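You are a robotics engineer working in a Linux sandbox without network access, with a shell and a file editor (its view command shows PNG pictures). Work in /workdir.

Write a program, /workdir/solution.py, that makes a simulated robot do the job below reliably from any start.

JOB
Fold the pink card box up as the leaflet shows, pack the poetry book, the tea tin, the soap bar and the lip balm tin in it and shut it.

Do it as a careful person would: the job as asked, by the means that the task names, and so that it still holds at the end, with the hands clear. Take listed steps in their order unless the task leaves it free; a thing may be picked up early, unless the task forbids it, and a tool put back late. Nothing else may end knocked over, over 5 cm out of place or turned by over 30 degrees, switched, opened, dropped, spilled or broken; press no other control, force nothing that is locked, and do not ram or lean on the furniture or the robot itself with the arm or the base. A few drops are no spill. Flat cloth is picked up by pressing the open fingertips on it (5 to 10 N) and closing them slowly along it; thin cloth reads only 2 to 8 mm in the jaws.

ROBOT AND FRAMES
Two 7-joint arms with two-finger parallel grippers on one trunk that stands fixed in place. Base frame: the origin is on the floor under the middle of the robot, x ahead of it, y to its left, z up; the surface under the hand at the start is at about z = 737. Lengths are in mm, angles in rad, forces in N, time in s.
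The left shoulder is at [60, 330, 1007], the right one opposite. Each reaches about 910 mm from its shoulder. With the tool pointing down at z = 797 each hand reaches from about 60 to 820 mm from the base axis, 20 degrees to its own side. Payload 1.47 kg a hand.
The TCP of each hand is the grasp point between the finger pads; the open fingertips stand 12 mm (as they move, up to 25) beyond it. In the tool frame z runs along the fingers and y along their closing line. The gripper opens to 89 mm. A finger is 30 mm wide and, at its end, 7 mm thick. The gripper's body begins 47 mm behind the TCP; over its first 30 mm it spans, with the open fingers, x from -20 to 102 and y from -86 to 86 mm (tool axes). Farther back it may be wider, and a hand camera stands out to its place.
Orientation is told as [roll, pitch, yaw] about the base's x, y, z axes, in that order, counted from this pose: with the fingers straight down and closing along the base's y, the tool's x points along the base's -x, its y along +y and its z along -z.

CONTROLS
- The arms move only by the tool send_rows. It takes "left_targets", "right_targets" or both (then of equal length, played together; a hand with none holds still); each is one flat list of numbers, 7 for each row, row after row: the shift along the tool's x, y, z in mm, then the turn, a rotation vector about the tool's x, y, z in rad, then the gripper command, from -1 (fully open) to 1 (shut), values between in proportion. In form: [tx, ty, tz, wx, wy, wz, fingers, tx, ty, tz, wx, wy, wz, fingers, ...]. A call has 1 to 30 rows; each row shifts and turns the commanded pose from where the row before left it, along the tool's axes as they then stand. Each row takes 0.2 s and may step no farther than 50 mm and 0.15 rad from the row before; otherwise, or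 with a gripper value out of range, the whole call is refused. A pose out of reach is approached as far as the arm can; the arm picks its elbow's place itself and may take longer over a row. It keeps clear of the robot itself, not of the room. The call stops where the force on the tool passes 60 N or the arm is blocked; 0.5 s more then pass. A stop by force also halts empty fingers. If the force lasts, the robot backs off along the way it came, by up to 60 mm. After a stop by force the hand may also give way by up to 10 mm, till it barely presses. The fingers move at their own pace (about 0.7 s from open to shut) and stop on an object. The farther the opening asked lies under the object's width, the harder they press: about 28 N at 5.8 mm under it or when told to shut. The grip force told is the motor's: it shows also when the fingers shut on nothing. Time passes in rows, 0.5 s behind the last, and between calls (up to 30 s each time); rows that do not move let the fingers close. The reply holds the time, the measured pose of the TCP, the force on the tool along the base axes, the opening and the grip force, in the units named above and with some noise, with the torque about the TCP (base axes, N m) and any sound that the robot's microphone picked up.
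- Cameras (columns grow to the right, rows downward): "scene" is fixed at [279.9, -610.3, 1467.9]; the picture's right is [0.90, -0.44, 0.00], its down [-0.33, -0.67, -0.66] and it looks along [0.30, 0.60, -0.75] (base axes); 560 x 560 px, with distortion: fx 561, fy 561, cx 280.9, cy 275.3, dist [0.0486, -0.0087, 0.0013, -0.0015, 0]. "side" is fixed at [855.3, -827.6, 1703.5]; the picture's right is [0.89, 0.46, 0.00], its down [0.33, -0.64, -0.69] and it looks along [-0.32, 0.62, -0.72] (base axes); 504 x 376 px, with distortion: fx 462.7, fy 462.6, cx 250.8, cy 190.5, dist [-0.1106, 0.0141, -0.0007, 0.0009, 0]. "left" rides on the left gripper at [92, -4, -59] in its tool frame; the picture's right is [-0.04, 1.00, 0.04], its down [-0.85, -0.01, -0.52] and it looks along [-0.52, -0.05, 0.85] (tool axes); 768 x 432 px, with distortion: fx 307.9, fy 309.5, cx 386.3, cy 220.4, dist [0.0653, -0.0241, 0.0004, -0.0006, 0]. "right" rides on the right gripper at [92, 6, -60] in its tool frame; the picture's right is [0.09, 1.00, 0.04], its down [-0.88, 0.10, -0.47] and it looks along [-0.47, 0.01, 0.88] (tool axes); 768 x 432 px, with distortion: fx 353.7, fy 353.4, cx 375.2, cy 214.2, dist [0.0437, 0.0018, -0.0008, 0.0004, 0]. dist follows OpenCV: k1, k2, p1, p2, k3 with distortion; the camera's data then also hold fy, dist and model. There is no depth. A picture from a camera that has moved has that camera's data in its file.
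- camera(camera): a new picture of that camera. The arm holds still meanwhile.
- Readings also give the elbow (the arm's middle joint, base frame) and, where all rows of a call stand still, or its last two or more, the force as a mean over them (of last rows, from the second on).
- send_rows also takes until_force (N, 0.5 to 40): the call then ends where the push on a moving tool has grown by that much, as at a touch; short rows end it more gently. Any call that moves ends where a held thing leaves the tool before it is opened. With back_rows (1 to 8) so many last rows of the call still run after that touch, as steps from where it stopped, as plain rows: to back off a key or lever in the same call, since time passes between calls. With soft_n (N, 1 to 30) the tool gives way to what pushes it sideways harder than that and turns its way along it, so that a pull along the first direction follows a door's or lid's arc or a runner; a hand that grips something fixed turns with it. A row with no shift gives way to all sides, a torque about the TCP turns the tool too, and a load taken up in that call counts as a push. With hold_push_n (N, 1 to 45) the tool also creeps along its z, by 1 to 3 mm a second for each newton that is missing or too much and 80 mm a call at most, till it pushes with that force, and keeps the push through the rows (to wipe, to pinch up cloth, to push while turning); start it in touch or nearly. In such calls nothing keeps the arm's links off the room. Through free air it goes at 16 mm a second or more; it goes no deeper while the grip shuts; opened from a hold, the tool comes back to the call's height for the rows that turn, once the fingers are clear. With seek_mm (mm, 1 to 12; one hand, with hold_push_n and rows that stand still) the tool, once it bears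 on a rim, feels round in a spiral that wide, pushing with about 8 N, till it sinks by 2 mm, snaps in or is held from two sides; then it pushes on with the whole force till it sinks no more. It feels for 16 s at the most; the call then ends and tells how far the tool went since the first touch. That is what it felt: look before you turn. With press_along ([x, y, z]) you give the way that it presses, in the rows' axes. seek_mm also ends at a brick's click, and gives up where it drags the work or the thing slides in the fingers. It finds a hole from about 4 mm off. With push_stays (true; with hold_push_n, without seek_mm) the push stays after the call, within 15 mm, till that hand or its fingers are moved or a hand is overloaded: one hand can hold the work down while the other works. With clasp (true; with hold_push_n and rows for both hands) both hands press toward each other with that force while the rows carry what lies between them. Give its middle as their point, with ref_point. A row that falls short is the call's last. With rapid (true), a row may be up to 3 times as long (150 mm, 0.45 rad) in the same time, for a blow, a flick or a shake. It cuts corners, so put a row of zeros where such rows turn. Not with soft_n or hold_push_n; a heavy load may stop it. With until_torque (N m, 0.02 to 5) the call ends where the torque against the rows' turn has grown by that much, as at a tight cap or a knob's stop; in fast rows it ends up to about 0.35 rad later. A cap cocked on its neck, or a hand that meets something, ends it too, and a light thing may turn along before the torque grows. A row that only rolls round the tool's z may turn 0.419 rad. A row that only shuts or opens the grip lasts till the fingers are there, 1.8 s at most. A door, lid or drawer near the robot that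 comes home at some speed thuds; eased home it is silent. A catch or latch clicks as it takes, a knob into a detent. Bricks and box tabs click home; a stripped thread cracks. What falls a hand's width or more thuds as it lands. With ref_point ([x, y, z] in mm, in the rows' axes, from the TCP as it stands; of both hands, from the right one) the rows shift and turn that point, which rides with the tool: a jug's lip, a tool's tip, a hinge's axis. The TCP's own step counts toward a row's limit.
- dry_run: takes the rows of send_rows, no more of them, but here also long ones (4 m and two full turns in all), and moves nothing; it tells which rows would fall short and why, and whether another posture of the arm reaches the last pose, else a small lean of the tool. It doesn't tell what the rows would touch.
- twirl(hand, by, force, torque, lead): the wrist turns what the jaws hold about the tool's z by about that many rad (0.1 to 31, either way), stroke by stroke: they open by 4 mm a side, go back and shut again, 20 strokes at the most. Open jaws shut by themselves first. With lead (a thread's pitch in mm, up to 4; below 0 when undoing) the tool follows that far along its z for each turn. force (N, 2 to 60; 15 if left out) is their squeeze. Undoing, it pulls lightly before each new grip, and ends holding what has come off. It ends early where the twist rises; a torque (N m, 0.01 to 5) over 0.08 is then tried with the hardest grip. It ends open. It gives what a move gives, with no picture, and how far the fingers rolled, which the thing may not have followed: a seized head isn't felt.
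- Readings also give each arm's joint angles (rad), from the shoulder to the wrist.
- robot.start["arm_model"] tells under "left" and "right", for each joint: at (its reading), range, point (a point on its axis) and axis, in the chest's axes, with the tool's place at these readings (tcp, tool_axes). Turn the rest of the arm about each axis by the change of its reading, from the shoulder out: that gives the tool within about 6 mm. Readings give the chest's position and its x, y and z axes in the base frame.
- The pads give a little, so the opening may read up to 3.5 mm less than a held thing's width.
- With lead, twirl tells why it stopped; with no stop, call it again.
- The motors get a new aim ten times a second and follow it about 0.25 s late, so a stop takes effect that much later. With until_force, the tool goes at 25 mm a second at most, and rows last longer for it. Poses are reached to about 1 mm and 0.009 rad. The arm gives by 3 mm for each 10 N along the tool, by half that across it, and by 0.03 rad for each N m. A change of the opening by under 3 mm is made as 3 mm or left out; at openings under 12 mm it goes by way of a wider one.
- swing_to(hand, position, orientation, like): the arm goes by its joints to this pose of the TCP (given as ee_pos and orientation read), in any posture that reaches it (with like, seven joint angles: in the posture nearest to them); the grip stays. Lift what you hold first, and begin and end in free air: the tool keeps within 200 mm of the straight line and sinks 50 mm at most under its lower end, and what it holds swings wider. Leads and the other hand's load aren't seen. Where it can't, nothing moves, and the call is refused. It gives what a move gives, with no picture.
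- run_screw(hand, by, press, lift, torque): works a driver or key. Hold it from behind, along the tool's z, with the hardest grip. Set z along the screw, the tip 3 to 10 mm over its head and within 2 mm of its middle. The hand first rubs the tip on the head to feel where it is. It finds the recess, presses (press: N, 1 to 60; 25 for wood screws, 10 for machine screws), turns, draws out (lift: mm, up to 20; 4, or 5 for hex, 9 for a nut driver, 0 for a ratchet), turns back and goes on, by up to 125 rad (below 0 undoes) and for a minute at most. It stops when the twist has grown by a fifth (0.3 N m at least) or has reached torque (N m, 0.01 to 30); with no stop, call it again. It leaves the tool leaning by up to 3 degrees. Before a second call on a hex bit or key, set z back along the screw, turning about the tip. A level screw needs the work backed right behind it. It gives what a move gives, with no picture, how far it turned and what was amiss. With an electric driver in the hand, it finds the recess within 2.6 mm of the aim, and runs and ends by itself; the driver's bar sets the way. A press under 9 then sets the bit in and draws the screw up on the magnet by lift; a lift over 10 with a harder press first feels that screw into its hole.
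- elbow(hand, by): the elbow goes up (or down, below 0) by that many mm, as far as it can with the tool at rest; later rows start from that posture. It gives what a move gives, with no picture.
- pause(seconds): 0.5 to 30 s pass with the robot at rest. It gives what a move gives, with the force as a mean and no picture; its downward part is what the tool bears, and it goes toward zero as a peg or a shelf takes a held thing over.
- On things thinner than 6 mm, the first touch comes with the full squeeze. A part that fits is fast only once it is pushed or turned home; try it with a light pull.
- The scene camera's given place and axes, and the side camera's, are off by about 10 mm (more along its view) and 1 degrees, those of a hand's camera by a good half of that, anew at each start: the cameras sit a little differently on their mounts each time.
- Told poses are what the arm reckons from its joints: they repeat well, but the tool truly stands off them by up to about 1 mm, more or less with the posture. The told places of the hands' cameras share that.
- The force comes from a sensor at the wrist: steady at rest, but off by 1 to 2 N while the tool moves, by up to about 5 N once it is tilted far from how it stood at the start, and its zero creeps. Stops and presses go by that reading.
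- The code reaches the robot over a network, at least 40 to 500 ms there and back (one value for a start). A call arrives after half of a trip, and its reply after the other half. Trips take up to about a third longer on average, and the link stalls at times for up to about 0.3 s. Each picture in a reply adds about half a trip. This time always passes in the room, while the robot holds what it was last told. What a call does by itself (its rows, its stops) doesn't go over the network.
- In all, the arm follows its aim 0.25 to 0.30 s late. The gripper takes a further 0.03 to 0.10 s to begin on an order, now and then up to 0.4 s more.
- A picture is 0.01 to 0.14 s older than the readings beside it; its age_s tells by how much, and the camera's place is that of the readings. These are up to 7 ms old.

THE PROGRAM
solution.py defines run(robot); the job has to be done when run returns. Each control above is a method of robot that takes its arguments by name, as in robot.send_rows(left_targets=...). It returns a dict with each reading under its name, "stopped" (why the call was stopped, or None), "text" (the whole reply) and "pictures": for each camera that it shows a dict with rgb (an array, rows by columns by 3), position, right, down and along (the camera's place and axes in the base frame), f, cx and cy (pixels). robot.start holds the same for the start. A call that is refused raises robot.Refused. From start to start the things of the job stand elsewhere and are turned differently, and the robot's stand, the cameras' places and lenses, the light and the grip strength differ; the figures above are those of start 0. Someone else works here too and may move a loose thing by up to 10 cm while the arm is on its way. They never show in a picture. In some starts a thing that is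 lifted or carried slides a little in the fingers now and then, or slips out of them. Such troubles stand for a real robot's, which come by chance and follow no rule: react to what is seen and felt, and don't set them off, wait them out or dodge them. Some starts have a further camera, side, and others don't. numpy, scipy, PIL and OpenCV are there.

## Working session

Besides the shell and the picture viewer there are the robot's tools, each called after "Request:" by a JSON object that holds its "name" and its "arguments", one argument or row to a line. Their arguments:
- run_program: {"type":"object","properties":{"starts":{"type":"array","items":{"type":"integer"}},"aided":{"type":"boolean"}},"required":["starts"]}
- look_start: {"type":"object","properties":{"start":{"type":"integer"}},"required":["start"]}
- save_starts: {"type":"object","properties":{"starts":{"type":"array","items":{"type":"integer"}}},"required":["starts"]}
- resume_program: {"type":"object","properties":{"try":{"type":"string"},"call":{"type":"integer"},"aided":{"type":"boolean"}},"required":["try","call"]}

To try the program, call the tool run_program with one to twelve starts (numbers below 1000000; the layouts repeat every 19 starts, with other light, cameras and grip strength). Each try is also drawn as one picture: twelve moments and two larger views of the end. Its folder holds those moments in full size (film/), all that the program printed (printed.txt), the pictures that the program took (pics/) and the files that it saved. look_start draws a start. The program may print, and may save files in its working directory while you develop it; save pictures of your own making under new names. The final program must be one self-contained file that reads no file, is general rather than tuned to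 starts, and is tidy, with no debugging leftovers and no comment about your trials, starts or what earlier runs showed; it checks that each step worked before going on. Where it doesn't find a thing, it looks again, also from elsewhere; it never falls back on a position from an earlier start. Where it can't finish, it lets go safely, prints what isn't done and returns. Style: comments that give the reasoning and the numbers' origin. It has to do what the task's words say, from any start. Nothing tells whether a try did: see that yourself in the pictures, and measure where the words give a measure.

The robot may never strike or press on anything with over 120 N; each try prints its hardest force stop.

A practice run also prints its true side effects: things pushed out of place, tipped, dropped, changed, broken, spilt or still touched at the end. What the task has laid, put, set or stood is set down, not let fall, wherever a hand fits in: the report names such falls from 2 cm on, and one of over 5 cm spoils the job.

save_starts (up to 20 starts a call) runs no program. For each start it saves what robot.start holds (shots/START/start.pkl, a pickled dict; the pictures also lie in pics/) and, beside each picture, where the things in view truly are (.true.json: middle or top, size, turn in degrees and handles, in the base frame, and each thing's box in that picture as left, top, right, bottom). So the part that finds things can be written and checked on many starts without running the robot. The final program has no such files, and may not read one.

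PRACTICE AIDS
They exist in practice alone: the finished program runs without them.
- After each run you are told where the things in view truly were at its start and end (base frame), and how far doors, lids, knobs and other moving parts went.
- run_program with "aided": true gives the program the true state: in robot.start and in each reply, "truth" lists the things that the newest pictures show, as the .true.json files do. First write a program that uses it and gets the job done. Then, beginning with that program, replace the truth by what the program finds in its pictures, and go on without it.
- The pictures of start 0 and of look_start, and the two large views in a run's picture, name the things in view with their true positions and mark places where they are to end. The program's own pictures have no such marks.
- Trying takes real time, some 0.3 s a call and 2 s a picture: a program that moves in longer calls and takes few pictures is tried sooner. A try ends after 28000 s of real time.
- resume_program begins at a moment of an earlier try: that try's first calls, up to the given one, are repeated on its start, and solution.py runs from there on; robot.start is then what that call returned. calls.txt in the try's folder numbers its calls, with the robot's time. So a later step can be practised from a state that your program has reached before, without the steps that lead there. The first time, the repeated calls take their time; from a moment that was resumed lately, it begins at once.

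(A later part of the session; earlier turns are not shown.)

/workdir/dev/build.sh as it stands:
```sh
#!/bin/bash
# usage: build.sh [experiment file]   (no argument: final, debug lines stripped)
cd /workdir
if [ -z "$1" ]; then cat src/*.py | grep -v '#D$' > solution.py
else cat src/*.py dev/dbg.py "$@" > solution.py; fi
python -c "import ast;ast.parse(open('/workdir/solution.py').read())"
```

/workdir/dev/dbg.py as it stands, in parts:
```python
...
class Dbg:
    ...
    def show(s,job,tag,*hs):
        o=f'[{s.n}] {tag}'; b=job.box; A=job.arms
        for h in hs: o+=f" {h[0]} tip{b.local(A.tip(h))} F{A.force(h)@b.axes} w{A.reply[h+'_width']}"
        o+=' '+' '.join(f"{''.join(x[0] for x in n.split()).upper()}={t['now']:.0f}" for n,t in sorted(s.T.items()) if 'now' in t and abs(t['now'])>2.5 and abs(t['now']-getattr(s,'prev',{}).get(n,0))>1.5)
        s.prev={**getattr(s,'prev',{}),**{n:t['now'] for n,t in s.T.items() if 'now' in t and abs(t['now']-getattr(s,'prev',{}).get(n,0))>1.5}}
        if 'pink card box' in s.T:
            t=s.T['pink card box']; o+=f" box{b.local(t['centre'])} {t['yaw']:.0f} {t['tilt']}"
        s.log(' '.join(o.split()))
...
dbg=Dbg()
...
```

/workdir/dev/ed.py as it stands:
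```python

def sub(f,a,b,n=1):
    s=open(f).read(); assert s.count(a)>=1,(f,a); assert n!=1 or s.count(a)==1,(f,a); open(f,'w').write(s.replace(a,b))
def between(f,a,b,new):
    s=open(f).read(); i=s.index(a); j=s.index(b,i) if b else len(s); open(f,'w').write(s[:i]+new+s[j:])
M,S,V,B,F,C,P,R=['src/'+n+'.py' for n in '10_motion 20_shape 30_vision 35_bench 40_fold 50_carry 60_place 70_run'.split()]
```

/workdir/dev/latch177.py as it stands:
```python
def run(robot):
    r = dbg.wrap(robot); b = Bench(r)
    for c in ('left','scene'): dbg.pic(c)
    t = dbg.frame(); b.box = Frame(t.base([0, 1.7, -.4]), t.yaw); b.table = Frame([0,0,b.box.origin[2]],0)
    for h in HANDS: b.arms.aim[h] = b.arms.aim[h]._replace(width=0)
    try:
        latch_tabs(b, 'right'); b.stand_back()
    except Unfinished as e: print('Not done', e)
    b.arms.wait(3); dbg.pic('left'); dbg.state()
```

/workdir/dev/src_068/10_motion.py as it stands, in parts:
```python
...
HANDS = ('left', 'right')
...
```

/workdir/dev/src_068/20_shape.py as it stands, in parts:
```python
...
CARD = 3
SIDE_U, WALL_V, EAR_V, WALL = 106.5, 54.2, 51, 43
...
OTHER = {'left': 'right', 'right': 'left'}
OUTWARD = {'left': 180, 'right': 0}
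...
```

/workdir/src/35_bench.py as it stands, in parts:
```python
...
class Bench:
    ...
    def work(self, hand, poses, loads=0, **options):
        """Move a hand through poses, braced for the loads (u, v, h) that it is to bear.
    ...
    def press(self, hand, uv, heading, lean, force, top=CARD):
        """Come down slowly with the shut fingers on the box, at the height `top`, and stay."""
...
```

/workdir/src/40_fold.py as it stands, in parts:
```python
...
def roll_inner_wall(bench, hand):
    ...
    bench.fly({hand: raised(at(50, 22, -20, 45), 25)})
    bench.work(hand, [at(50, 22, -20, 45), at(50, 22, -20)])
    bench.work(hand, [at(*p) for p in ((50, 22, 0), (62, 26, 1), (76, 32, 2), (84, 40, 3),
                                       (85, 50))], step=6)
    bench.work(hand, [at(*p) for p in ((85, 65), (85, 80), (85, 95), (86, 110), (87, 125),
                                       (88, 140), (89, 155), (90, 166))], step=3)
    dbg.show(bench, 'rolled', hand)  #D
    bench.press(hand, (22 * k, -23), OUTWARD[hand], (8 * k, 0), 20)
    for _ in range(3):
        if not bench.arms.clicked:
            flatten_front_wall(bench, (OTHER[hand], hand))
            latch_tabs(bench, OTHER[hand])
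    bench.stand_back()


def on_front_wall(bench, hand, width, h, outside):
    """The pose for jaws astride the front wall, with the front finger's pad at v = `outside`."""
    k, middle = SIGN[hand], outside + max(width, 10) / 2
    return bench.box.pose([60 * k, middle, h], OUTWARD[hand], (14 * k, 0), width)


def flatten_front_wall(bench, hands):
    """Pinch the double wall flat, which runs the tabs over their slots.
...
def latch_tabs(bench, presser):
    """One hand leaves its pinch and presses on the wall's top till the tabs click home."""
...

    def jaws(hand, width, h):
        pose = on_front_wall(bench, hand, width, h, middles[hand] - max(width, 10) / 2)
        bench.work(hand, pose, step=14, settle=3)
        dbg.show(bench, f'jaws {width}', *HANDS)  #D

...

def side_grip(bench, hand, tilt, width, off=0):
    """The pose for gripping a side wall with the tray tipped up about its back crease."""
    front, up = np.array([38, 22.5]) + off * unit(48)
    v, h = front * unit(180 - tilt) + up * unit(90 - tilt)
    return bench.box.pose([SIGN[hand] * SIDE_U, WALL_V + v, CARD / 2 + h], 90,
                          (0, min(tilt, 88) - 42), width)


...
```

Request:
{"name": "resume_program", "arguments": {
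  "try": "068_start2016",
  "call": 177,
  "aided": true
}}

```text
start 2016: the program ran to its end; ended at 442 s after 19 calls; force stops 0; side effects: none; picture: runs/074_start2016/film.png
truly, at the start (base frame, mm): pink card box middle [437.0, 129.0, 751.0], turned -78.0 degrees; poetry book middle [642.0, 313.0, 758.0], turned -55.0 degrees; pink card box inside top [439.0, 129.0, 753.0], turned -78.0 degrees; tea tin middle [487.0, 374.0, 759.0], turned -73.0 degrees; soap bar middle [357.0, -180.0, 759.0], turned -139.0 degrees; lip balm tin middle [524.0, -132.0, 758.0], turned -84.0 degrees; pink card box right front ear middle [387.0, -12.0, 751.0], turned to -0.0 degrees (shut 90.0, open 0.0); pink card box right side middle [464.0, 4.0, 751.0], turned to 0.0 degrees (shut 90.0, open 0.0); pink card box left front ear middle [335.0, 238.0, 751.0], turned to -0.0 degrees (shut 90.0, open 0.0); pink card box left side middle [411.0, 255.0, 751.0], turned to 0.0 degrees (shut 90.0, open 0.0); pink card box left back ear middle [484.0, 270.0, 751.0], turned to 0.0 degrees (shut 90.0, open 0.0); pink card box right back ear middle [537.0, 19.0, 751.0], turned to 0.0 degrees (shut 90.0, open 0.0); pink card box front wall middle [363.0, 113.0, 751.0], turned to -0.0 degrees (shut 90.0, open 0.0); pink card box wall top middle [339.0, 108.0, 751.0], turned to -0.0 degrees (shut 90.0, open 0.0); pink card box inner wall middle [315.0, 103.0, 751.0], turned to -0.0 degrees (shut 90.0, open 0.0); pink card box left lid wing middle [558.0, 275.0, 751.0], turned to 0.0 degrees (shut 90.0, open 0.0)
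truly, at the end (base frame, mm): pink card box middle [409.0, 70.0, 751.0], turned -83.0 degrees; poetry book middle [642.0, 313.0, 758.0], turned -55.0 degrees; pink card box inside top [410.0, 70.0, 753.0], turned -83.0 degrees; tea tin middle [487.0, 374.0, 759.0], turned -73.0 degrees; soap bar middle [357.0, -180.0, 759.0], turned -139.0 degrees; lip balm tin middle [524.0, -132.0, 758.0], turned -84.0 degrees; pink card box right side middle [421.0, -36.0, 773.0], turned to 88.7 degrees (shut 90.0, open 0.0); pink card box left side middle [396.0, 176.0, 773.0], turned to 88.7 degrees (shut 90.0, open 0.0); pink card box left back ear middle [450.0, 158.0, 774.0], turned to 87.4 degrees (shut 90.0, open 0.0); pink card box right back ear middle [470.0, -6.0, 774.0], turned to 86.9 degrees (shut 90.0, open 0.0); pink card box left lid wing middle [542.0, 204.0, 751.0], turned to 0.0 degrees (shut 90.0, open 0.0); pink card box right lid wing middle [570.0, -29.0, 751.0], turned to 0.0 degrees (shut 90.0, open 0.0); pink card box wall top middle [358.0, 64.0, 795.0], turned to 80.7 degrees (shut 90.0, open 0.0); pink card box inner wall middle [362.0, 64.0, 774.0], turned to 98.2 degrees (shut 90.0, open 0.0); pink card box front wall middle [355.0, 63.0, 773.0], turned to 89.4 degrees (shut 90.0, open 0.0); pink card box back wall middle [484.0, 79.0, 752.0], turned to -0.2 degrees (shut 90.0, open 0.0)
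truly, parts that move: pink card box right front ear turns from 90 (shut) to 0 (open) degrees: -0 at the start, -0 to 89.9 on the way, 89.5 at the end; pink card box right side turns from 90 (shut) to 0 (open) degrees: 0 at the start, 0 to 88.7 on the way, 88.7 at the end; pink card box left front ear turns from 90 (shut) to 0 (open) degrees: -0 at the start, -0 to 89.9 on the way, 89.5 at the end; pink card box left side turns from 90 (shut) to 0 (open) degrees: 0 at the start, 0 to 88.7 on the way, 88.7 at the end; pink card box left back ear turns from 90 (shut) to 0 (open) degrees: 0 at the start, 0 to 87.5 on the way, 87.4 at the end; pink card box right back ear turns from 90 (shut) to 0 (open) degrees: 0 at the start, 0 to 87 on the way, 86.9 at the end; pink card box front wall turns from 90 (shut) to 0 (open) degrees: -0 at the start, -0 to 90.6 on the way, 89.4 at the end; pink card box wall top turns from 90 (shut) to 0 (open) degrees: -0 at the start, -0 to 80.7 on the way, 80.7 at the end
```

```bash
cd /workdir && cat $(ls -d runs/*_start2016 | tail -1)/log.txt | cut -c1-230
```

```text
[3] jaws 28 l tip[-59.9 -53. 8.9] F[ 0.3 -0. 0.6] w9.2 r tip[ 60.4 -52.5 9.1] F[-0.1 0. -0.2] w28.1 FW=91 IW=120 LBE=88 LFE=90 LS=88 RBE=87 RFE=90 RS=88 WT=60 box[-1. -1.6 1.4] -83 0
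[4] jaws 28 l tip[-59.9 -52.9 8.9] F[-0.2 -0.1 1.3] w9.2 r tip[ 60.6 -53. 62.2] F[ 0.1 -0. -0.2] w28.1 box[-1. -1.6 1.4] -83 0
[5] jaws 0 l tip[-59.9 -52.9 8.8] F[-0.4 -0.2 1.5] w9.2 r tip[ 60.8 -53. 62.6] F[ 0. 0. -0.2] w0.0 box[-1. -1.6 1.4] -83 0
[7] press r tip[ 60.4 -48.7 51.5] F[-2.5 1.6 31.6] w0.0 WT=61 box[-1. -1.6 1.4] -83 0
[8] jaws 14 l tip[-59.9 -52.9 8.8] F[0. 0.4 0.4] w14.5 r tip[ 60.2 -49. 50.7] F[-1.8 2.3 32.1] w0.0 IW=104 WT=70 box[-1. -1.6 1.4] -83 0
[9] jaws 0 l tip[-60. -53.6 8.9] F[ 1.5 -1.3 3.3] w9.7 r tip[ 60.3 -48.8 50.7] F[-1.7 2.7 31.3] w0.0 IW=109 box[-1. -1.6 2.4] -83 0
  [10] TEXT heard: click, click
[10] jaws 14 l tip[-60.1 -53.1 8.7] F[ 0.2 -0.1 0.6] w14.5 r tip[ 60.5 -49. 49.7] F[-2. 2.9 29.9] w0.0 IW=99 WT=80 box[-1. -1.6 2.4] -83 1
[11] jaws 28 l tip[-60.1 -53.3 9. ] F[0.2 0.1 0.5] w28.3 r tip[ 60.6 -49. 49.7] F[-1.7 3. 29.9] w0.0 box[-1. -1.6 2.4] -83 1
[12] jaws 28 l tip[-60.1 -53.2 61.7] F[0.2 0.2 0.4] w28.3 r tip[ 60.5 -49.3 49.7] F[-1.7 2.6 30. ] w0.0 box[-1. -1.6 2.4] -83 1
  fly miss {'right': 1.7}
STATE BW=-0 FW=89 IW=98 LBE=87 LFE=90 LLW=0 LS=89 RBE=87 RFE=90 RLW=0 RS=89 WT=81
```

```bash
cd /workdir && python - <<'EOF'
exec(open('/workdir/dev/ed.py').read())
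sub(F,'''    for _ in range(3):
        if not bench.arms.clicked:
            flatten_front_wall(bench, (OTHER[hand], hand))
            latch_tabs(bench, OTHER[hand])
''','''    for free in OTHER[hand], hand, OTHER[hand]:
        if not bench.arms.clicked:
            flatten_front_wall(bench, (free, OTHER[free]))
            latch_tabs(bench, free)
''')
between(F,'    def jaws(hand, width, h):','def side_grip(','''    def jaws(hand, width, h, forward=0):
        outside = middles[hand] - max(width, 10) / 2 - forward
        bench.work(hand, on_front_wall(bench, hand, width, h, outside), step=14, settle=3)
        dbg.show(bench, f'jaws {width}', *HANDS)  #D

    for width, h in (28, 9), (28, 62), (0, 62):
        jaws(presser, width, h)
    bench.press(presser, (60 * k, middles[presser] + 3), OUTWARD[presser], (14 * k, 0), 32,
                WALL + CARD)
    # The other pinch holds the inner wall up by friction. The tabs drop when its front
    # finger lets go, while the one behind still keeps them over their slots.
    for _ in range(3):
        jaws(pincher, 14, 9, 2.5)
        if arms.clicked:
            break
        jaws(pincher, 0, 9)
        bench.pins[presser] = bench.pins[presser][0], 41
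    for h in 9, 62:
        jaws(pincher, 28, h)


''')
EOF
dev/build.sh dev/latch177.py
```

```text
(no output)
```

Request:
{"name": "resume_program", "arguments": {
  "try": "068_start2016",
  "call": 177,
  "aided": true
}}

```text
start 2016: the program ran to its end; ended at 441 s after 19 calls; force stops 0; side effects: none; picture: runs/075_start2016/film.png
truly, at the start (base frame, mm): pink card box middle [437.0, 129.0, 751.0], turned -78.0 degrees; poetry book middle [642.0, 313.0, 758.0], turned -55.0 degrees; pink card box inside top [439.0, 129.0, 753.0], turned -78.0 degrees; tea tin middle [487.0, 374.0, 759.0], turned -73.0 degrees; soap bar middle [357.0, -180.0, 759.0], turned -139.0 degrees; lip balm tin middle [524.0, -132.0, 758.0], turned -84.0 degrees; pink card box right front ear middle [387.0, -12.0, 751.0], turned to -0.0 degrees (shut 90.0, open 0.0); pink card box right side middle [464.0, 4.0, 751.0], turned to 0.0 degrees (shut 90.0, open 0.0); pink card box left front ear middle [335.0, 238.0, 751.0], turned to -0.0 degrees (shut 90.0, open 0.0); pink card box left side middle [411.0, 255.0, 751.0], turned to 0.0 degrees (shut 90.0, open 0.0); pink card box left back ear middle [484.0, 270.0, 751.0], turned to 0.0 degrees (shut 90.0, open 0.0); pink card box right back ear middle [537.0, 19.0, 751.0], turned to 0.0 degrees (shut 90.0, open 0.0); pink card box front wall middle [363.0, 113.0, 751.0], turned to -0.0 degrees (shut 90.0, open 0.0); pink card box wall top middle [339.0, 108.0, 751.0], turned to -0.0 degrees (shut 90.0, open 0.0); pink card box inner wall middle [315.0, 103.0, 751.0], turned to -0.0 degrees (shut 90.0, open 0.0); pink card box left lid wing middle [558.0, 275.0, 751.0], turned to 0.0 degrees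 (shut 90.0, open 0.0)
truly, at the end (base frame, mm): pink card box middle [409.0, 70.0, 752.0], turned -83.0 degrees; poetry book middle [642.0, 313.0, 758.0], turned -55.0 degrees; pink card box inside top [410.0, 70.0, 753.0], turned -83.0 degrees; tea tin middle [487.0, 374.0, 759.0], turned -73.0 degrees; soap bar middle [357.0, -180.0, 759.0], turned -139.0 degrees; lip balm tin middle [524.0, -132.0, 758.0], turned -84.0 degrees; pink card box left side middle [395.0, 176.0, 773.0], turned to 89.1 degrees (shut 90.0, open 0.0); pink card box right side middle [421.0, -36.0, 773.0], turned to 89.1 degrees (shut 90.0, open 0.0); pink card box left back ear middle [450.0, 158.0, 774.0], turned to 87.4 degrees (shut 90.0, open 0.0); pink card box right back ear middle [470.0, -6.0, 774.0], turned to 87.0 degrees (shut 90.0, open 0.0); pink card box left lid wing middle [542.0, 204.0, 752.0], turned to 0.0 degrees (shut 90.0, open 0.0); pink card box right lid wing middle [570.0, -28.0, 752.0], turned to 0.0 degrees (shut 90.0, open 0.0); pink card box wall top middle [358.0, 64.0, 794.0], turned to 89.6 degrees (shut 90.0, open 0.0); pink card box inner wall middle [362.0, 64.0, 773.0], turned to 89.5 degrees (shut 90.0, open 0.0); pink card box front wall middle [355.0, 63.0, 773.0], turned to 89.3 degrees (shut 90.0, open 0.0); pink card box back wall middle [484.0, 79.0, 752.0], turned to -0.5 degrees (shut 90.0, open 0.0)
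truly, parts that move: pink card box right front ear turns from 90 (shut) to 0 (open) degrees: -0 at the start, -0 to 89.9 on the way, 89.5 at the end; pink card box right side turns from 90 (shut) to 0 (open) degrees: 0 at the start, 0 to 89.1 on the way, 89.1 at the end; pink card box left front ear turns from 90 (shut) to 0 (open) degrees: -0 at the start, -0 to 89.9 on the way, 89.5 at the end; pink card box left side turns from 90 (shut) to 0 (open) degrees: 0 at the start, 0 to 89.1 on the way, 89.1 at the end; pink card box left back ear turns from 90 (shut) to 0 (open) degrees: 0 at the start, 0 to 87.5 on the way, 87.4 at the end; pink card box right back ear turns from 90 (shut) to 0 (open) degrees: 0 at the start, 0 to 87 on the way, 87 at the end; pink card box front wall turns from 90 (shut) to 0 (open) degrees: -0 at the start, -0 to 90.6 on the way, 89.3 at the end; pink card box wall top turns from 90 (shut) to 0 (open) degrees: -0 at the start, -0 to 89.9 on the way, 89.6 at the end
```

```bash
cd /workdir && cat $(ls -d runs/*_start2016 | tail -1)/log.txt | cut -c1-230; ls runs/064_start1090/m*.pkl runs/064_start1087/m*.pkl | tr '\n' ' '; grep -h "== .*inner" runs/064_start1090/log.txt runs/064_start1087/log.txt
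```

```text
[3] jaws 28 l tip[-59.9 -53. 8.9] F[ 0.3 -0. 0.6] w9.2 r tip[ 60.4 -52.5 9.1] F[-0.1 0. -0.2] w28.1 FW=91 IW=120 LBE=88 LFE=90 LS=88 RBE=87 RFE=90 RS=88 WT=60 box[-1. -1.6 1.4] -83 0
[4] jaws 28 l tip[-59.9 -52.9 8.8] F[-0.8 -0.5 1.8] w9.2 r tip[ 60.5 -53. 62.4] F[ 0.1 0.3 -0.4] w28.1 box[-1. -1.6 1.4] -83 0
[5] jaws 0 l tip[-59.9 -53. 8.9] F[ 0.4 -0.4 1. ] w9.2 r tip[ 60.6 -53.1 62.9] F[ 0.1 -0. -0.2] w0.0 box[-1. -1.6 1.4] -83 0
[7] press r tip[ 60. -48.8 51.6] F[-2. 0.5 33.1] w0.0 IW=118 WT=61 box[-1. -1.6 1.4] -83 0
[8] jaws 14 l tip[-60.3 -55.2 8.5] F[ 1.3 2. -0.6] w14.7 r tip[ 59.9 -48.7 50.7] F[-2.3 1.4 31.4] w0.0 IW=107 WT=70 box[-1. -1.6 1.4] -83 0
[9] jaws 0 l tip[-60.5 -54. 8.4] F[-1.7 -3. 2.7] w9.7 r tip[ 60. -48.7 50.7] F[-2.5 1.9 30.8] w0.0 box[-1. -1.6 1.4] -83 0
  [10] TEXT heard: click, click
[10] jaws 14 l tip[-60.4 -55.6 9. ] F[0.7 0.5 0.6] w14.5 r tip[ 60.1 -48.9 49.5] F[-2.9 3.2 38.6] w0.0 IW=99 WT=81 box[-1. -1.6 2.4] -83 1
[11] jaws 28 l tip[-59.7 -53. 9.3] F[ 0.4 -0. 0.5] w28.3 r tip[ 60.2 -49. 49.2] F[-2.7 3.3 37.8] w0.0 IW=94 WT=85 box[-1. -1.6 2.4] -83 1
[12] jaws 28 l tip[-59.9 -52.7 62. ] F[0.2 0.2 0.5] w28.3 r tip[ 60.3 -49.4 48.7] F[-2.8 3.5 37.4] w0.0 IW=90 WT=90 box[-1. -1.6 2.4] -83 1
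  fly miss {'right': 2.1}
STATE BW=-0 FW=89 IW=90 LBE=87 LFE=90 LLW=0 LS=89 RBE=87 RFE=90 RLW=0 RS=89 WT=90
runs/064_start1087/m106.pkl runs/064_start1087/m132.pkl runs/064_start1087/m154.pkl runs/064_start1087/m169.pkl runs/064_start1087/m201.pkl runs/064_start1087/m217.pkl runs/064_start1087/m237.pkl runs/064_start1087/m255.pkl runs/064_start1087/m269.pkl runs/064_start1087/m286.pkl runs/064_start1087/m309.pkl runs/064_start1087/m333.pkl runs/064_start1087/m357.pkl runs/064_start1087/m377.pkl runs/064_start1087/m66.pkl runs/064_start1087/m85.pkl runs/064_start1090/m122.pkl runs/064_start1090/m145.pkl runs/064_start1090/m168.pkl runs/064_start1090/m198.pkl runs/064_start1090/m220.pkl runs/064_start1090/m233.pkl runs/064_start1090/m262.pkl runs/064_start1090/m278.pkl runs/064_start1090/m298.pkl runs/064_start1090/m320.pkl runs/064_start1090/m332.pkl runs/064_start1090/m349.pkl runs/064_start1090/m370.pkl runs/064_start1090/m392.pkl runs/064_start1090/m419.pkl runs/064_start1090/m440.pkl == [233] 501s roll the inner wall in
== [169] 389s roll the inner wall in
```

```bash
cd /workdir && cat src/50_carry.py src/60_place.py | grep -v '#D$'
```

```text
# ----------------------------------------------------------------------------
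# Carrying the gifts
# ----------------------------------------------------------------------------

GRIP_H = 4     # the fingertips over a gift's underside
CARRY_H = 58   # a gift's underside on its way: 12 mm over the box's walls
FINGER = 16    # a finger's thickness as far up as the walls reach
ROW_END = 92   # along u; beyond it, the lid's wings come down

Grip = namedtuple('Grip', 'hand heading lean')  # heading: of the camera, in the base frame


def span(gift, heading):
    """The gift's size between the jaws."""
    return gift.size[int(abs(wrap(heading - gift.yaw, 180)) < 45)]


def grip_pose(bench, gift, grip):
    """A leaning hand, which reaches farther, leans away from its camera and not across the jaws."""
    return bench.table.pose([*gift.middle, GRIP_H + 12 * sind(grip.lean)], grip.heading,
                            -grip.lean * unit(grip.heading), span(gift, grip.heading))


def view_pose(pose, shift=20):
    """From here the camera looks steeply down on what the hand would take at `pose`."""
    return Pose(pose.pos - pose.rot @ [shift, 0, 120], pose.rot, OPEN)


def in_box(bench, gift):
    u, v, _ = bench.box.local([*gift.middle, 0])
    return 'inner wall' in bench.bends and abs(u) < SIDE_U and abs(v) < WALL_V


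def fits_for_packing(name, gift, grip):
    """There is room for fingers before and behind the row of gifts, and round the first one."""
    lengthwise = span(gift, grip.heading) == gift.size[0]
    return not grip.lean and (name == 'lip balm tin' or lengthwise != (name == 'soap bar'))


def choose_grip(bench, name, packing):
    gift, box = bench.gifts[name], bench.box
    folded = footprint(box, bench.bends) & bool(bench.bends)
    tray, free = (patch_of(box.base([(u, -45, 0), (104, -45, 0), (104, 55, 0), (u, 55, 0)]))
                  for u in (-SIDE_U, bench.taken))
    occupied = bench.gift_map(but=name) | bench.clutter | folded & ~free
    lid = folded & ~grown(tray, 15 / CELL)

    def cost(grip):
        pose = grip_pose(bench, gift, grip)
        aside = (pose.width / 2 + 12) * unit(grip.heading + 90)
        fingers = patch_of(*(rectangle(gift.middle + k * aside, grip.heading, (32, 20))
                             for k in (1, -1)))
        return (bench.strain(grip.hand, raised(pose, CARRY_H)) + 10 * grip.lean
                + 3000 * (occupied[fingers].mean() + lid[under_camera(pose)].mean())
                + 500 * (packing and not fits_for_packing(name, gift, grip)))

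    return min((Grip(hand, gift.yaw + a, lean) for hand in HANDS for lean in (0, 20, 35)
                for a in range(0, 360, 15 if name == 'lip balm tin' else 90)), key=cost)


def lower(bench, hand, pose):
    """Go down till something is touched; returns how far short of `pose` that was."""
    bench.arms.move({hand: pose}, step=4, until_force=5)
    return (bench.arms.measured(hand).pos - pose.pos)[2]


def holds(bench, hand, width):
    return abs(bench.arms.measured(hand).width - width) < 8


def look_at(bench, name, hand, pose, floor=0):
    """See closely a gift that should lie where the hand would take it at `pose`."""
    for shift in 20, -20:
        bench.fly({hand: view_pose(pose, shift)})
        views = bench.look(hand)
        seen = find_gift(views, name, bench.table.origin[2] + floor, bench.gifts[name])
        if seen:
            return seen
    return None


def pick_up(bench, name, packing):
    """Look closely and take a gift. Returns the grip, or None if it has to be tried anew."""
    grip = choose_grip(bench, name, packing)
    hand, known = grip.hand, bench.gifts[name]
    bench.straighten_arms()
    bench.step_aside(OTHER[hand])
    pose = grip_pose(bench, known, grip)
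    bench.fly({hand: raised(view_pose(pose), 40)})
    seen = look_at(bench, name, hand, pose)
    bench.gifts[name] = gift = seen or bench.seek(name)
    twist = 0 if name == 'lip balm tin' else wrap(gift.yaw - known.yaw, 180)
    if not seen or np.linalg.norm(gift.middle - known.middle) > 12 or abs(twist) > 12:
        return None
    grip = grip._replace(heading=grip.heading + twist)
    pose = grip_pose(bench, gift, grip)
    opened = pose._replace(width=pose.width + (8 if in_box(bench, gift) else 16))
    bench.fly({hand: raised(opened, 50)})
    if lower(bench, hand, opened) < 4:
        bench.arms.move({hand: pose._replace(width=0)}, settle=4)
        if holds(bench, hand, pose.width):
            bench.arms.move({hand: raised(pose._replace(width=0), CARRY_H)}, step=10)
            if holds(bench, hand, pose.width):
                return grip
    bench.arms.move({hand: bench.arms.aim[hand]._replace(width=opened.width)}, settle=3)
    return None


def carry(bench, grip, place):
    """Bring the gift in hand over its place, round the open lid. False if it slips out."""
    hand, arms, box = grip.hand, bench.arms, bench.box
    above = raised(grip_pose(bench, place, grip), CARRY_H)
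    way = [above._replace(width=0)]
    u, v, h = box.local(arms.aim[hand].pos)
    if v > WALL_V and in_box(bench, place):
        corners = box.base([(np.sign(u) * max(abs(u), 200), w, h) for w in (v, -20)])
        way = [arms.aim[hand]._replace(pos=corner) for corner in corners] + way
    for pose in way:
        if holds(bench, hand, above.width):
            bench.fly({hand: pose}, step=25)
    return holds(bench, hand, above.width)


def set_down(bench, name, grip, place, floor):
    """Set the gift in hand down at the height `floor`. False if it is lost or meets something."""
    hand, arms = grip.hand, bench.arms
    pose = grip_pose(bench, place, grip)
    if not carry(bench, grip, place):
        return False
    short = lower(bench, hand, raised(pose._replace(width=0), floor - 5)) - 5
    # A gift that has slid in the fingers touches a little early, one on another gift 16 mm early.
    arrived = short < 12 and holds(bench, hand, pose.width)
    if arrived:
        arms.move({hand: arms.aim[hand]._replace(width=arms.measured(hand).width + 8)}, settle=3)
    bench.gifts[name] = place
    arms.move({hand: raised(pose, CARRY_H)._replace(width=arms.aim[hand].width)}, step=10)
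    return arrived


def park(bench, name, grip, keep_clear):
    """Set the gift in hand down on the nearest free spot that is in easy reach."""
    def room(mask):
        return CELL * ndimage.distance_transform_edt(~mask)

    gift = bench.gifts[name]
    radius = np.hypot(*gift.size) / 2
    for _ in range(4):
        if not holds(bench, grip.hand, span(gift, grip.heading)):
            return
        # A finger beside the gift needs 25 mm. Only the zone to be kept clear allows no skimping.
        slack = np.min([room(bench.clutter | bench.gift_map(but=name)) - radius - 27,
                        room(~bench.top) - radius - 15, 5 * (room(keep_clear) - radius - 8),
                        685 - np.linalg.norm(GRID - SHOULDER[grip.hand][:2], axis=-1)], axis=0)
        best = np.argmin(np.linalg.norm(GRID - gift.middle, axis=-1) - 100 * np.minimum(slack, 0))
        if slack.flat[best] < -20:
            break
        place = gift._replace(middle=GRID.reshape(-1, 2)[best].astype(float))
        if set_down(bench, name, grip, place, 0):
            return
        keep_clear = keep_clear | patch_of(rectangle(*place))
    raise Unfinished(f'there is no room to set the {name} down')


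def clear_away(bench, zone):
    """Park the gifts that lie in a zone."""
    for _ in range(12):
        inside = bench.gifts_in(zone)
        if not inside:
            return
        grip = pick_up(bench, inside[0], packing=False)
        if grip:
            park(bench, inside[0], grip, zone)
    raise Unfinished('a gift is still in the way')


def slot(bench, name):
    """A gift's place in the row, which begins a finger's room from the box's left side."""
    length, width = size = bench.gifts[name].size
    spare = ROW_END - bench.taken - sum(gift.size[1] for gift in bench.gifts.values())
    gap = np.clip(spare / len(bench.gifts), 2.5, 6)
    u = max(bench.taken + gap, -SIDE_U + FINGER + 5) + width / 2
    v = max(-WALL_V + 3 * CARD + FINGER + 3 + length / 2, 2)  # a finger fits behind the front wall
    return Gift(bench.box.base([u, v, 0])[:2], bench.box.yaw + 90, size)


def put_in(bench, name, grip):
    """Lay the gift in hand in the box, and see that it lies there clear of the lid's wings."""
    place = slot(bench, name)
    if not set_down(bench, name, grip, place, CARD):
        return False
    seen = look_at(bench, name, grip.hand, grip_pose(bench, place, grip), CARD)
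    bench.stand_back()
    bench.locate()
    bench.gifts[name] = gift = seen or place
    u = bench.box.local([*gift.middle, 0])[0]
    if not in_box(bench, gift) or abs(u) + gift.size[1] / 2 > ROW_END + 5:
        return False
    bench.taken = u + bench.gifts.pop(name).size[1] / 2
    return True


def pack(bench, name):
    """A gift that can't be taken the right way round where it lies is first parked elsewhere."""
    for _ in range(8):
        grip = pick_up(bench, name, packing=True)
        if grip and fits_for_packing(name, bench.gifts[name], grip):
            heading = 270 if name == 'soap bar' else OUTWARD[OTHER[grip.hand]]
            grip = grip._replace(heading=bench.box.yaw + heading)
            if put_in(bench, name, grip):
                return
        if grip:
            park(bench, name, grip, grown(footprint(bench.box, bench.bends), 30 / CELL))
            bench.stand_back()
            bench.locate()
    raise Unfinished(f'the {name} does not get into the box')


# ----------------------------------------------------------------------------
# Laying the blank where both hands can work on it
# ----------------------------------------------------------------------------

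def both_halves(half):
    return np.array([(u, v, 0) for u, v in half] + [(-u, v, 0) for u, v in half[::-1]], float)


# The blank, the room round it that the fingers need while they fold it, and the part
# of it that is pressed on and so has to lie on the table.
BLANK = both_halves([(102, -149), (150, -90), (150, 80), (137, 175), (86, 231)])
FOLDING_ROOM = both_halves([(50, -182), (140, -125), (185, -95), (185, 90), (170, 180), (80, 262)])
BORNE = both_halves([(SIDE_U + 8, -WALL_V - 8), (SIDE_U + 8, FLAP_V)])
# Where the shut fingers stand in the outline's notches with 1 mm to spare, and the way
# out (degrees): between front ear and inner wall, and between back ear and wing.
FRONT_NOTCH, BACK_NOTCH = (120, -115, -45), (137.5, 109, 25)

Hold = namedtuple('Hold', 'notch side heading')


def choose_place(bench):
    """The place with the most reach to spare that has the floor on the table and room round it.

    Returns it with the hand that leads: the one that works at the lid's far end.
    """
    def cost(choice):
        box, lead = choice
        k = SIGN[lead]
        spare = min(spare_reach(lead, box.pose([10 * k, 221, 30], 90, (0, 8))),  # at the flap
                    spare_reach(OTHER[lead], box.pose([-50 * k, WING_V, 30], 90, (-12 * k, 9))))
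        room = patch_of(box.base(FOLDING_ROOM))
        return (np.count_nonzero(patch_of(box.base(BORNE)) & ~bench.top)
                + np.count_nonzero(room & bench.clutter)
                + 30 * np.mean(~bench.top[room]) + 6 * len(bench.gifts_in(room))
                + np.linalg.norm(box.origin - bench.box.origin) / 40
                + abs(box.origin[0] - 400) / 20 + abs(box.origin[1]) / 20 - min(spare, 45))

    # Off the middle, the box turns to face the robot, which keeps both wrists within their range.
    return min(((Frame(bench.table.base([x, y, 0]), -90 + y / 12), lead) for lead in HANDS
                for x in range(370, 481, 6) for y in range(-160, 161, 10)), key=cost)


def plan_slide(bench, goal):
    """Find where the blank has room to turn on its way to `goal`, with the fingers on the table.

    Returns the blank's frames along the way, and the area that it sweeps.
    """
    start, end = (box.base([0, MIDDLE_V, 0]) for box in (bench.box, goal))
    yaws = bench.box.yaw, bench.box.yaw + wrap(goal.yaw - bench.box.yaw)
    clutter = grown(bench.clutter, 9 / CELL)
    off_table = CELL * ndimage.distance_transform_edt(~grown(bench.top, -12 / CELL))
    plans = []
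    for shift in np.mgrid[-20:161:20, -120:121:20, 0:1].reshape(3, -1).T:
        spot = end + shift
        corners = [*start, yaws[0]], [*spot, yaws[0]], [*spot, yaws[1]], [*end, yaws[1]]
        way = [centred(row[:3], row[3]) for a, b, count in zip(corners, corners[1:], (5, 19, 5))
               for row in np.linspace(a, b, count)]
        swept = grown(patch_of(*(box.base(BLANK) for box in way)), 9 / CELL)
        fingers = cell([box.base(both_halves([BACK_NOTCH[:2]])) for box in way])
        cost = (5 * np.count_nonzero(swept & clutter) + 200 * len(bench.gifts_in(swept))
                + 100 * sample(off_table, fingers).max()
                + np.linalg.norm(shift) + np.linalg.norm(spot - start))
        plans.append((cost, way, swept))
    return min(plans, key=lambda plan: plan[0])[1:]


def notch_pose(box, hold, h, out=0):
    u, v = hold.notch[:2] + out * unit(hold.notch[2])
    return box.pose([hold.side * u, v, h], hold.heading)


def choose_holds(bench, way):
    """A notch for each hand, on opposite sides of the blank, so that it is caged between them.

    Returns them with the part of the way that they are good for.
    """
    unsafe = ~grown(bench.top, -9 / CELL) | grown(bench.clutter | bench.gift_map(), 30 / CELL)
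    choices = []
    pairs = (BACK_NOTCH, BACK_NOTCH), (BACK_NOTCH, FRONT_NOTCH), (FRONT_NOTCH, BACK_NOTCH)
    for (a, b), side, first, second in product(pairs, (1, -1), (0, 180), (0, 180)):
        holds = {'left': Hold(a, side, first), 'right': Hold(b, -side, second)}
        poses = {hand: [notch_pose(box, holds[hand], 0) for box in way] for hand in HANDS}
        left, right = (np.array([pose.pos for pose in poses[hand]]) for hand in HANDS)
        apart = (left - right)[:, 1]  # the arms have to stay side by side
        worst = np.maximum.accumulate(
            [*([bench.strain(hand, pose) for pose in poses[hand]] for hand in HANDS),
             3000 * sample(unsafe, cell([left, right])).max(axis=0),
             -5 * np.minimum(apart, 200) + 5000 * (apart < -40)], axis=1).sum(axis=0)
        choices += [(worst[last] - 100 * last, holds, way[:last + 1])
                    for last in range(min(10, len(way) - 1), len(way))]
    return min(choices, key=lambda choice: choice[0])[1:]


def skim(hand, route, hover):
    """The route with the fingertips pressed on the table, so that they don't ride over the card.

    Where a tightly folded arm pushes them away from its shoulder, friction would draw
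    them into the table and make them chatter. There they go at the height `hover`.
    """
    for a, b in zip(route, route[1:]):
        arm, leg = (a.pos - SHOULDER[hand])[:2], (b.pos - a.pos)[:2]
        chatters = np.linalg.norm(arm) < 345 and abs(wrap(bearing(leg) - bearing(arm))) < 55
        yield from (raised(pose, hover if chatters else -2) for pose in (a, b))


def slide(bench, way, hover):
    """Push the blank along by its edges: on its face, the fingertips would only slip."""
    holds, way = choose_holds(bench, way)

    def poses(box, h, out=0):
        return {hand: notch_pose(box, hold, h, out) for hand, hold in holds.items()}

    bench.withdraw(160)
    bench.fly(poses(way[0], 160, 12))
    bench.locate()
    if bench.lies_at(way[0]):
        way = [bench.box] + way[1:]
        bench.fly(poses(way[0], GIFT_HEIGHT + 8, 12))
        bench.arms.settle(HANDS)
        route = [poses(way[0], 0, 12)] + [poses(box, 0) for box in way]
        paths = {hand: list(skim(hand, [pair[hand] for pair in route], hover)) for hand in HANDS}
        if bench.arms.move({hand: path[:2] for hand, path in paths.items()}, step=3):
            bench.arms.move({hand: path[2:] for hand, path in paths.items()}, step=8)
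        bench.box = min(way, key=lambda box: bench.arms.miss('left', poses(box, 0)['left']))
        bench.arms.move(poses(bench.box, 6, 6), step=4)
        bench.withdraw(160)
        bench.locate()


def lay_out(bench):
    """Bring the blank to its place, parking gifts that are in its way. Returns the leading hand."""
    goal, lead = choose_place(bench)
    # A hovering finger may ride over the card and leave it behind, so each time it goes lower.
    for hover in np.maximum(.8 - .4 * np.arange(12), -2):
        way, swept = plan_slide(bench, goal)
        clear_away(bench, swept | patch_of(goal.base(FOLDING_ROOM)))
        bench.straighten_arms()
        if bench.lies_at(goal):
            bench.withdraw(160)
            bench.calibrate()
            return lead
        # The wrists have room to turn by 65 degrees; then the hands take a new hold.
        slide(bench, [box for box in way if abs(wrap(box.yaw - way[0].yaw)) <= 65], hover)
    raise Unfinished('the blank does not slide to where it can be folded')
```

```bash
cd /workdir && python dev/mkresume.py runs/064_start1090/m233.pkl inner && dev/build.sh dev/resume.py
```

```text
(no output)
```

Request:
{"name": "resume_program", "arguments": {
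  "try": "064_start1090",
  "call": 233,
  "aided": true
}}

```text
start 1090: the program ran to its end; ended at 565 s after 32 calls; force stops 0; side effects: none; picture: runs/076_start1090/film.png
truly, at the start (base frame, mm): pink card box middle [507.0, -36.0, 742.0], turned 161.0 degrees; poetry book middle [445.0, -321.0, 749.0], turned 70.0 degrees; pink card box inside top [506.0, -38.0, 743.0], turned 161.0 degrees; tea tin middle [482.0, 175.0, 750.0], turned -41.0 degrees; soap bar middle [388.0, 292.0, 748.0], turned 3.0 degrees; lip balm tin middle [302.0, -151.0, 749.0], turned -167.0 degrees; pink card box right front ear middle [411.0, 79.0, 742.0], turned to -0.0 degrees (shut 90.0, open 0.0); pink card box lid flap middle [438.0, -237.0, 742.0], turned to 0.0 degrees (shut 90.0, open 0.0); pink card box inner wall middle [547.0, 82.0, 742.0], turned to -0.0 degrees (shut 90.0, open 0.0); pink card box wall top middle [539.0, 59.0, 742.0], turned to -0.0 degrees (shut 90.0, open 0.0); pink card box lid middle [459.0, -175.0, 742.0], turned to -0.0 degrees (shut 90.0, open 0.0); pink card box left lid wing middle [569.0, -215.0, 742.0], turned to 0.0 degrees (shut 90.0, open 0.0); pink card box front wall middle [531.0, 35.0, 742.0], turned to -0.0 degrees (shut 90.0, open 0.0); pink card box right side middle [385.0, 5.0, 742.0], turned to 0.0 degrees (shut 90.0, open 0.0); pink card box back wall middle [482.0, -108.0, 742.0], turned to -0.0 degrees (shut 90.0, open 0.0); pink card box left back ear middle [603.0, -149.0, 742.0], turned to 0.0 degrees (shut 90.0, open 0.0)
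truly, at the end (base frame, mm): pink card box middle [405.0, -52.0, 742.0], turned -94.0 degrees; poetry book middle [445.0, -321.0, 749.0], turned 70.0 degrees; pink card box inside top [407.0, -52.0, 743.0], turned -94.0 degrees; tea tin middle [482.0, 215.0, 750.0], turned -41.0 degrees; soap bar middle [388.0, 292.0, 748.0], turned 3.0 degrees; lip balm tin middle [310.0, -266.0, 749.0], turned -166.0 degrees; pink card box right side middle [397.0, -158.0, 763.0], turned to 90.6 degrees (shut 90.0, open 0.0); pink card box left side middle [413.0, 54.0, 763.0], turned to 90.5 degrees (shut 90.0, open 0.0); pink card box right back ear middle [451.0, -137.0, 763.0], turned to 86.3 degrees (shut 90.0, open 0.0); pink card box left back ear middle [463.0, 26.0, 763.0], turned to 87.2 degrees (shut 90.0, open 0.0); pink card box right front ear middle [348.0, -126.0, 763.0], turned to 89.6 degrees (shut 90.0, open 0.0); pink card box left front ear middle [360.0, 31.0, 763.0], turned to 89.6 degrees (shut 90.0, open 0.0); pink card box right lid wing middle [544.0, -180.0, 742.0], turned to 0.0 degrees (shut 90.0, open 0.0); pink card box left lid wing middle [562.0, 54.0, 742.0], turned to 0.1 degrees (shut 90.0, open 0.0); pink card box wall top middle [354.0, -48.0, 784.0], turned to 95.0 degrees (shut 90.0, open 0.0); pink card box inner wall middle [358.0, -48.0, 763.0], turned to 84.2 degrees (shut 90.0, open 0.0)
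truly, parts that move: pink card box right front ear turns from 90 (shut) to 0 (open) degrees: -0 at the start, -54 to 152.1 on the way, 89.6 at the end; pink card box lid flap turns from 90 (shut) to 0 (open) degrees: 0 at the start, 0 to 0 on the way, 0 at the end; pink card box inner wall turns from 90 (shut) to 0 (open) degrees: -0 at the start, -0 to 108.4 on the way, 84.2 at the end; pink card box wall top turns from 90 (shut) to 0 (open) degrees: -0 at the start, -0 to 98.6 on the way, 95 at the end; pink card box lid turns from 90 (shut) to 0 (open) degrees: -0 at the start, -0 to 0.2 on the way, -0 at the end; pink card box left lid wing turns from 90 (shut) to 0 (open) degrees: 0 at the start, 0 to 0.1 on the way, 0.1 at the end; pink card box front wall turns from 90 (shut) to 0 (open) degrees: -0 at the start, -0 to 90.6 on the way, 89.4 at the end; pink card box right side turns from 90 (shut) to 0 (open) degrees: 0 at the start, 0 to 153.1 on the way, 90.6 at the end
```

```bash
cd /workdir && cat $(ls -d runs/*_start1090 | tail -1)/log.txt | grep -v elbow | cut -c1-200; dev/build.sh; awk 'length>100' solution.py; grep -n "dbg\|#D" solution.py; python -m pyflakes solution.py 2>&1 | head
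```

```text
== [0] 502s roll the inner wall in
[4] rolled r tip[ 19.2 -24.3 18.5] F[-0.1 8.5 9.8] w0.0 FW=90 IW=56 LBE=87 LFE=90 LS=90 RBE=86 RFE=91 RS=91 WT=99 box[0.5 1. 1.9] -95 0
[6] press r tip[ 20.8 -18. 4.8] F[-0.1 5.3 16.9] w0.0 IW=58 box[0.5 1. 1.9] -95 0
[11] pinch g17.9 l tip[-59. -50.3 9.4] F[ 0.6 3.6 -0.6] w17.2 FW=89 IW=92 WT=76 box[ 0.7 -2. 1.9] -93 0
[16] pinch g26.4 r tip[ 59.2 -51.9 8. ] F[ 2.1 -0.4 1.1] w9.2 IW=107 WT=74 box[ 0.7 -1. 1.9] -94 0
[17] jaws 28 l tip[-59.5 -52.7 9.1] F[ 0. -0.4 -0.6] w28.4 r tip[ 59. -51.8 7.7] F[ 7.8 -6.8 22.6] w9.2 box[ 0.7 -1. 1.9] -94 0
[18] jaws 28 l tip[-59.8 -52.4 62.5] F[ 0.6 -0.3 -0.4] w28.4 r tip[ 59.1 -51.9 7.7] F[ 0.6 -0.2 0.4] w9.2 IW=105 WT=75 box[ 0.7 -1. 1.9] -94 0
[19] jaws 0 l tip[-59.9 -52.5 62.9] F[ 0.3 -0.4 -0.4] w0.0 r tip[ 59.1 -51.9 7.5] F[ 1. -0.1 1.2] w9.2 box[ 0.7 -1. 1.9] -94 0
  [21] TEXT heard: click, click
[21] press l tip[-59.6 -49.1 49.5] F[ 0.9 -0.5 31.4] w0.0 IW=100 WT=81 box[ 1.7 -1.9 1.9] -94 0
[22] jaws 14 l tip[-59.6 -49. 48.3] F[ 2.9 2.4 26.8] w0.0 r tip[ 59.4 -54.3 8. ] F[0.2 0. 0.3] w14.4 IW=84 WT=95 box[ 1.7 -1.9 1.9] -95 0
[23] jaws 28 l tip[-59.6 -49. 48.3] F[ 2.8 2.6 26.9] w0.0 r tip[ 59.6 -51.7 8.2] F[ 0.4 -0.1 0.4] w28.4 box[ 1.7 -1.9 1.9] -95 0
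[24] jaws 28 l tip[-59.7 -49.2 48.3] F[ 2.9 2.5 27.1] w0.0 r tip[ 59.5 -51.5 61.6] F[ 0.4 -0.2 0.1] w28.4 box[ 1.7 -1.9 1.9] -95 0
  [27] TEXT right hand out of reach, approached as far as the arm can: row 1
  fly miss {'right': 1.5}
[32] seen v01 1.00 err[-0.8 -0.8] -0.2
STATE BW=-0 FW=89 IW=84 LBE=87 LFE=90 LLW=0 LS=90 L=-0 RBE=86 RFE=90 RLW=0 RS=91 WT=95
python3.13: No module named pyflakes
```

```bash
cd /workdir && cp solution.py dev/solution_077.py && diff dev/solution_068.py solution.py
```

```text
904,905c904
<     def withdraw(self, height=130, hands=HANDS):
<         """Take the load off pinning hands, then lift the hands straight up."""
---
>     def unpin(self, hands=HANDS):
908a908,911
> 
>     def withdraw(self, height=130, hands=HANDS):
>         """Take the load off pinning hands, then lift the hands straight up."""
>         self.unpin(hands)
1080c1083
<     for _ in range(3):
---
>     for free in OTHER[hand], hand, OTHER[hand]:
1082c1085,1086
<             latch_inner_wall(bench, (OTHER[hand], hand))
---
>             flatten_front_wall(bench, (free, OTHER[free]))
>             latch_tabs(bench, free)
1092,1093c1096,1097
< def latch_inner_wall(bench, hands):
<     """Pinch the double wall flat, which runs the tabs over their slots, and press them home.
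---
> def flatten_front_wall(bench, hands):
>     """Pinch the double wall flat, which runs the tabs over their slots.
1115,1123c1119,1143
<     middles = {hand: bench.box.local(arms.tip(hand))[1] for hand in hands}  # of the double wall
<     arms.move({hand: on_front_wall(bench, hand, 28, 9, v - 14) for hand, v in middles.items()},
<               settle=3)
<     for hand, v in middles.items():
<         at, k = partial(on_front_wall, bench, hand), SIGN[hand]
<         bench.work(hand, at(28, 62, v - 14), step=14)
<         if not (arms.clicked and bench.pins):
<             bench.work(hand, at(0, 62, v - 3), settle=3)
<             bench.press(hand, (60 * k, v + 3), OUTWARD[hand], (14 * k, 0), 32, WALL + CARD)
---
> 
> 
> def latch_tabs(bench, presser):
>     """One hand leaves its pinch and presses on the wall's top till the tabs click home."""
>     arms, k, pincher = bench.arms, SIGN[presser], OTHER[presser]
>     middles = {hand: bench.box.local(arms.tip(hand))[1] for hand in HANDS}  # of the double wall
> 
>     def jaws(hand, width, h, forward=0):
>         outside = middles[hand] - max(width, 10) / 2 - forward
>         bench.work(hand, on_front_wall(bench, hand, width, h, outside), step=14, settle=3)
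> 
>     for width, h in (28, 9), (28, 62), (0, 62):
>         jaws(presser, width, h)
>     bench.press(presser, (60 * k, middles[presser] + 3), OUTWARD[presser], (14 * k, 0), 32,
>                 WALL + CARD)
>     # The other pinch holds the inner wall up by friction. The tabs drop when its front
>     # finger lets go, while the one behind still keeps them over their slots.
>     for _ in range(3):
>         jaws(pincher, 14, 9, 2.5)
>         if arms.clicked:
>             break
>         jaws(pincher, 0, 9)
>         bench.pins[presser] = bench.pins[presser][0], 41
>     for h in 9, 62:
>         jaws(pincher, 28, h)
1626a1647
>     bench.unpin()
1629c1650
<         if hand not in bench.pins and width > arms.aim[hand].width + 1:
---
>         if width > arms.aim[hand].width + 1:
```

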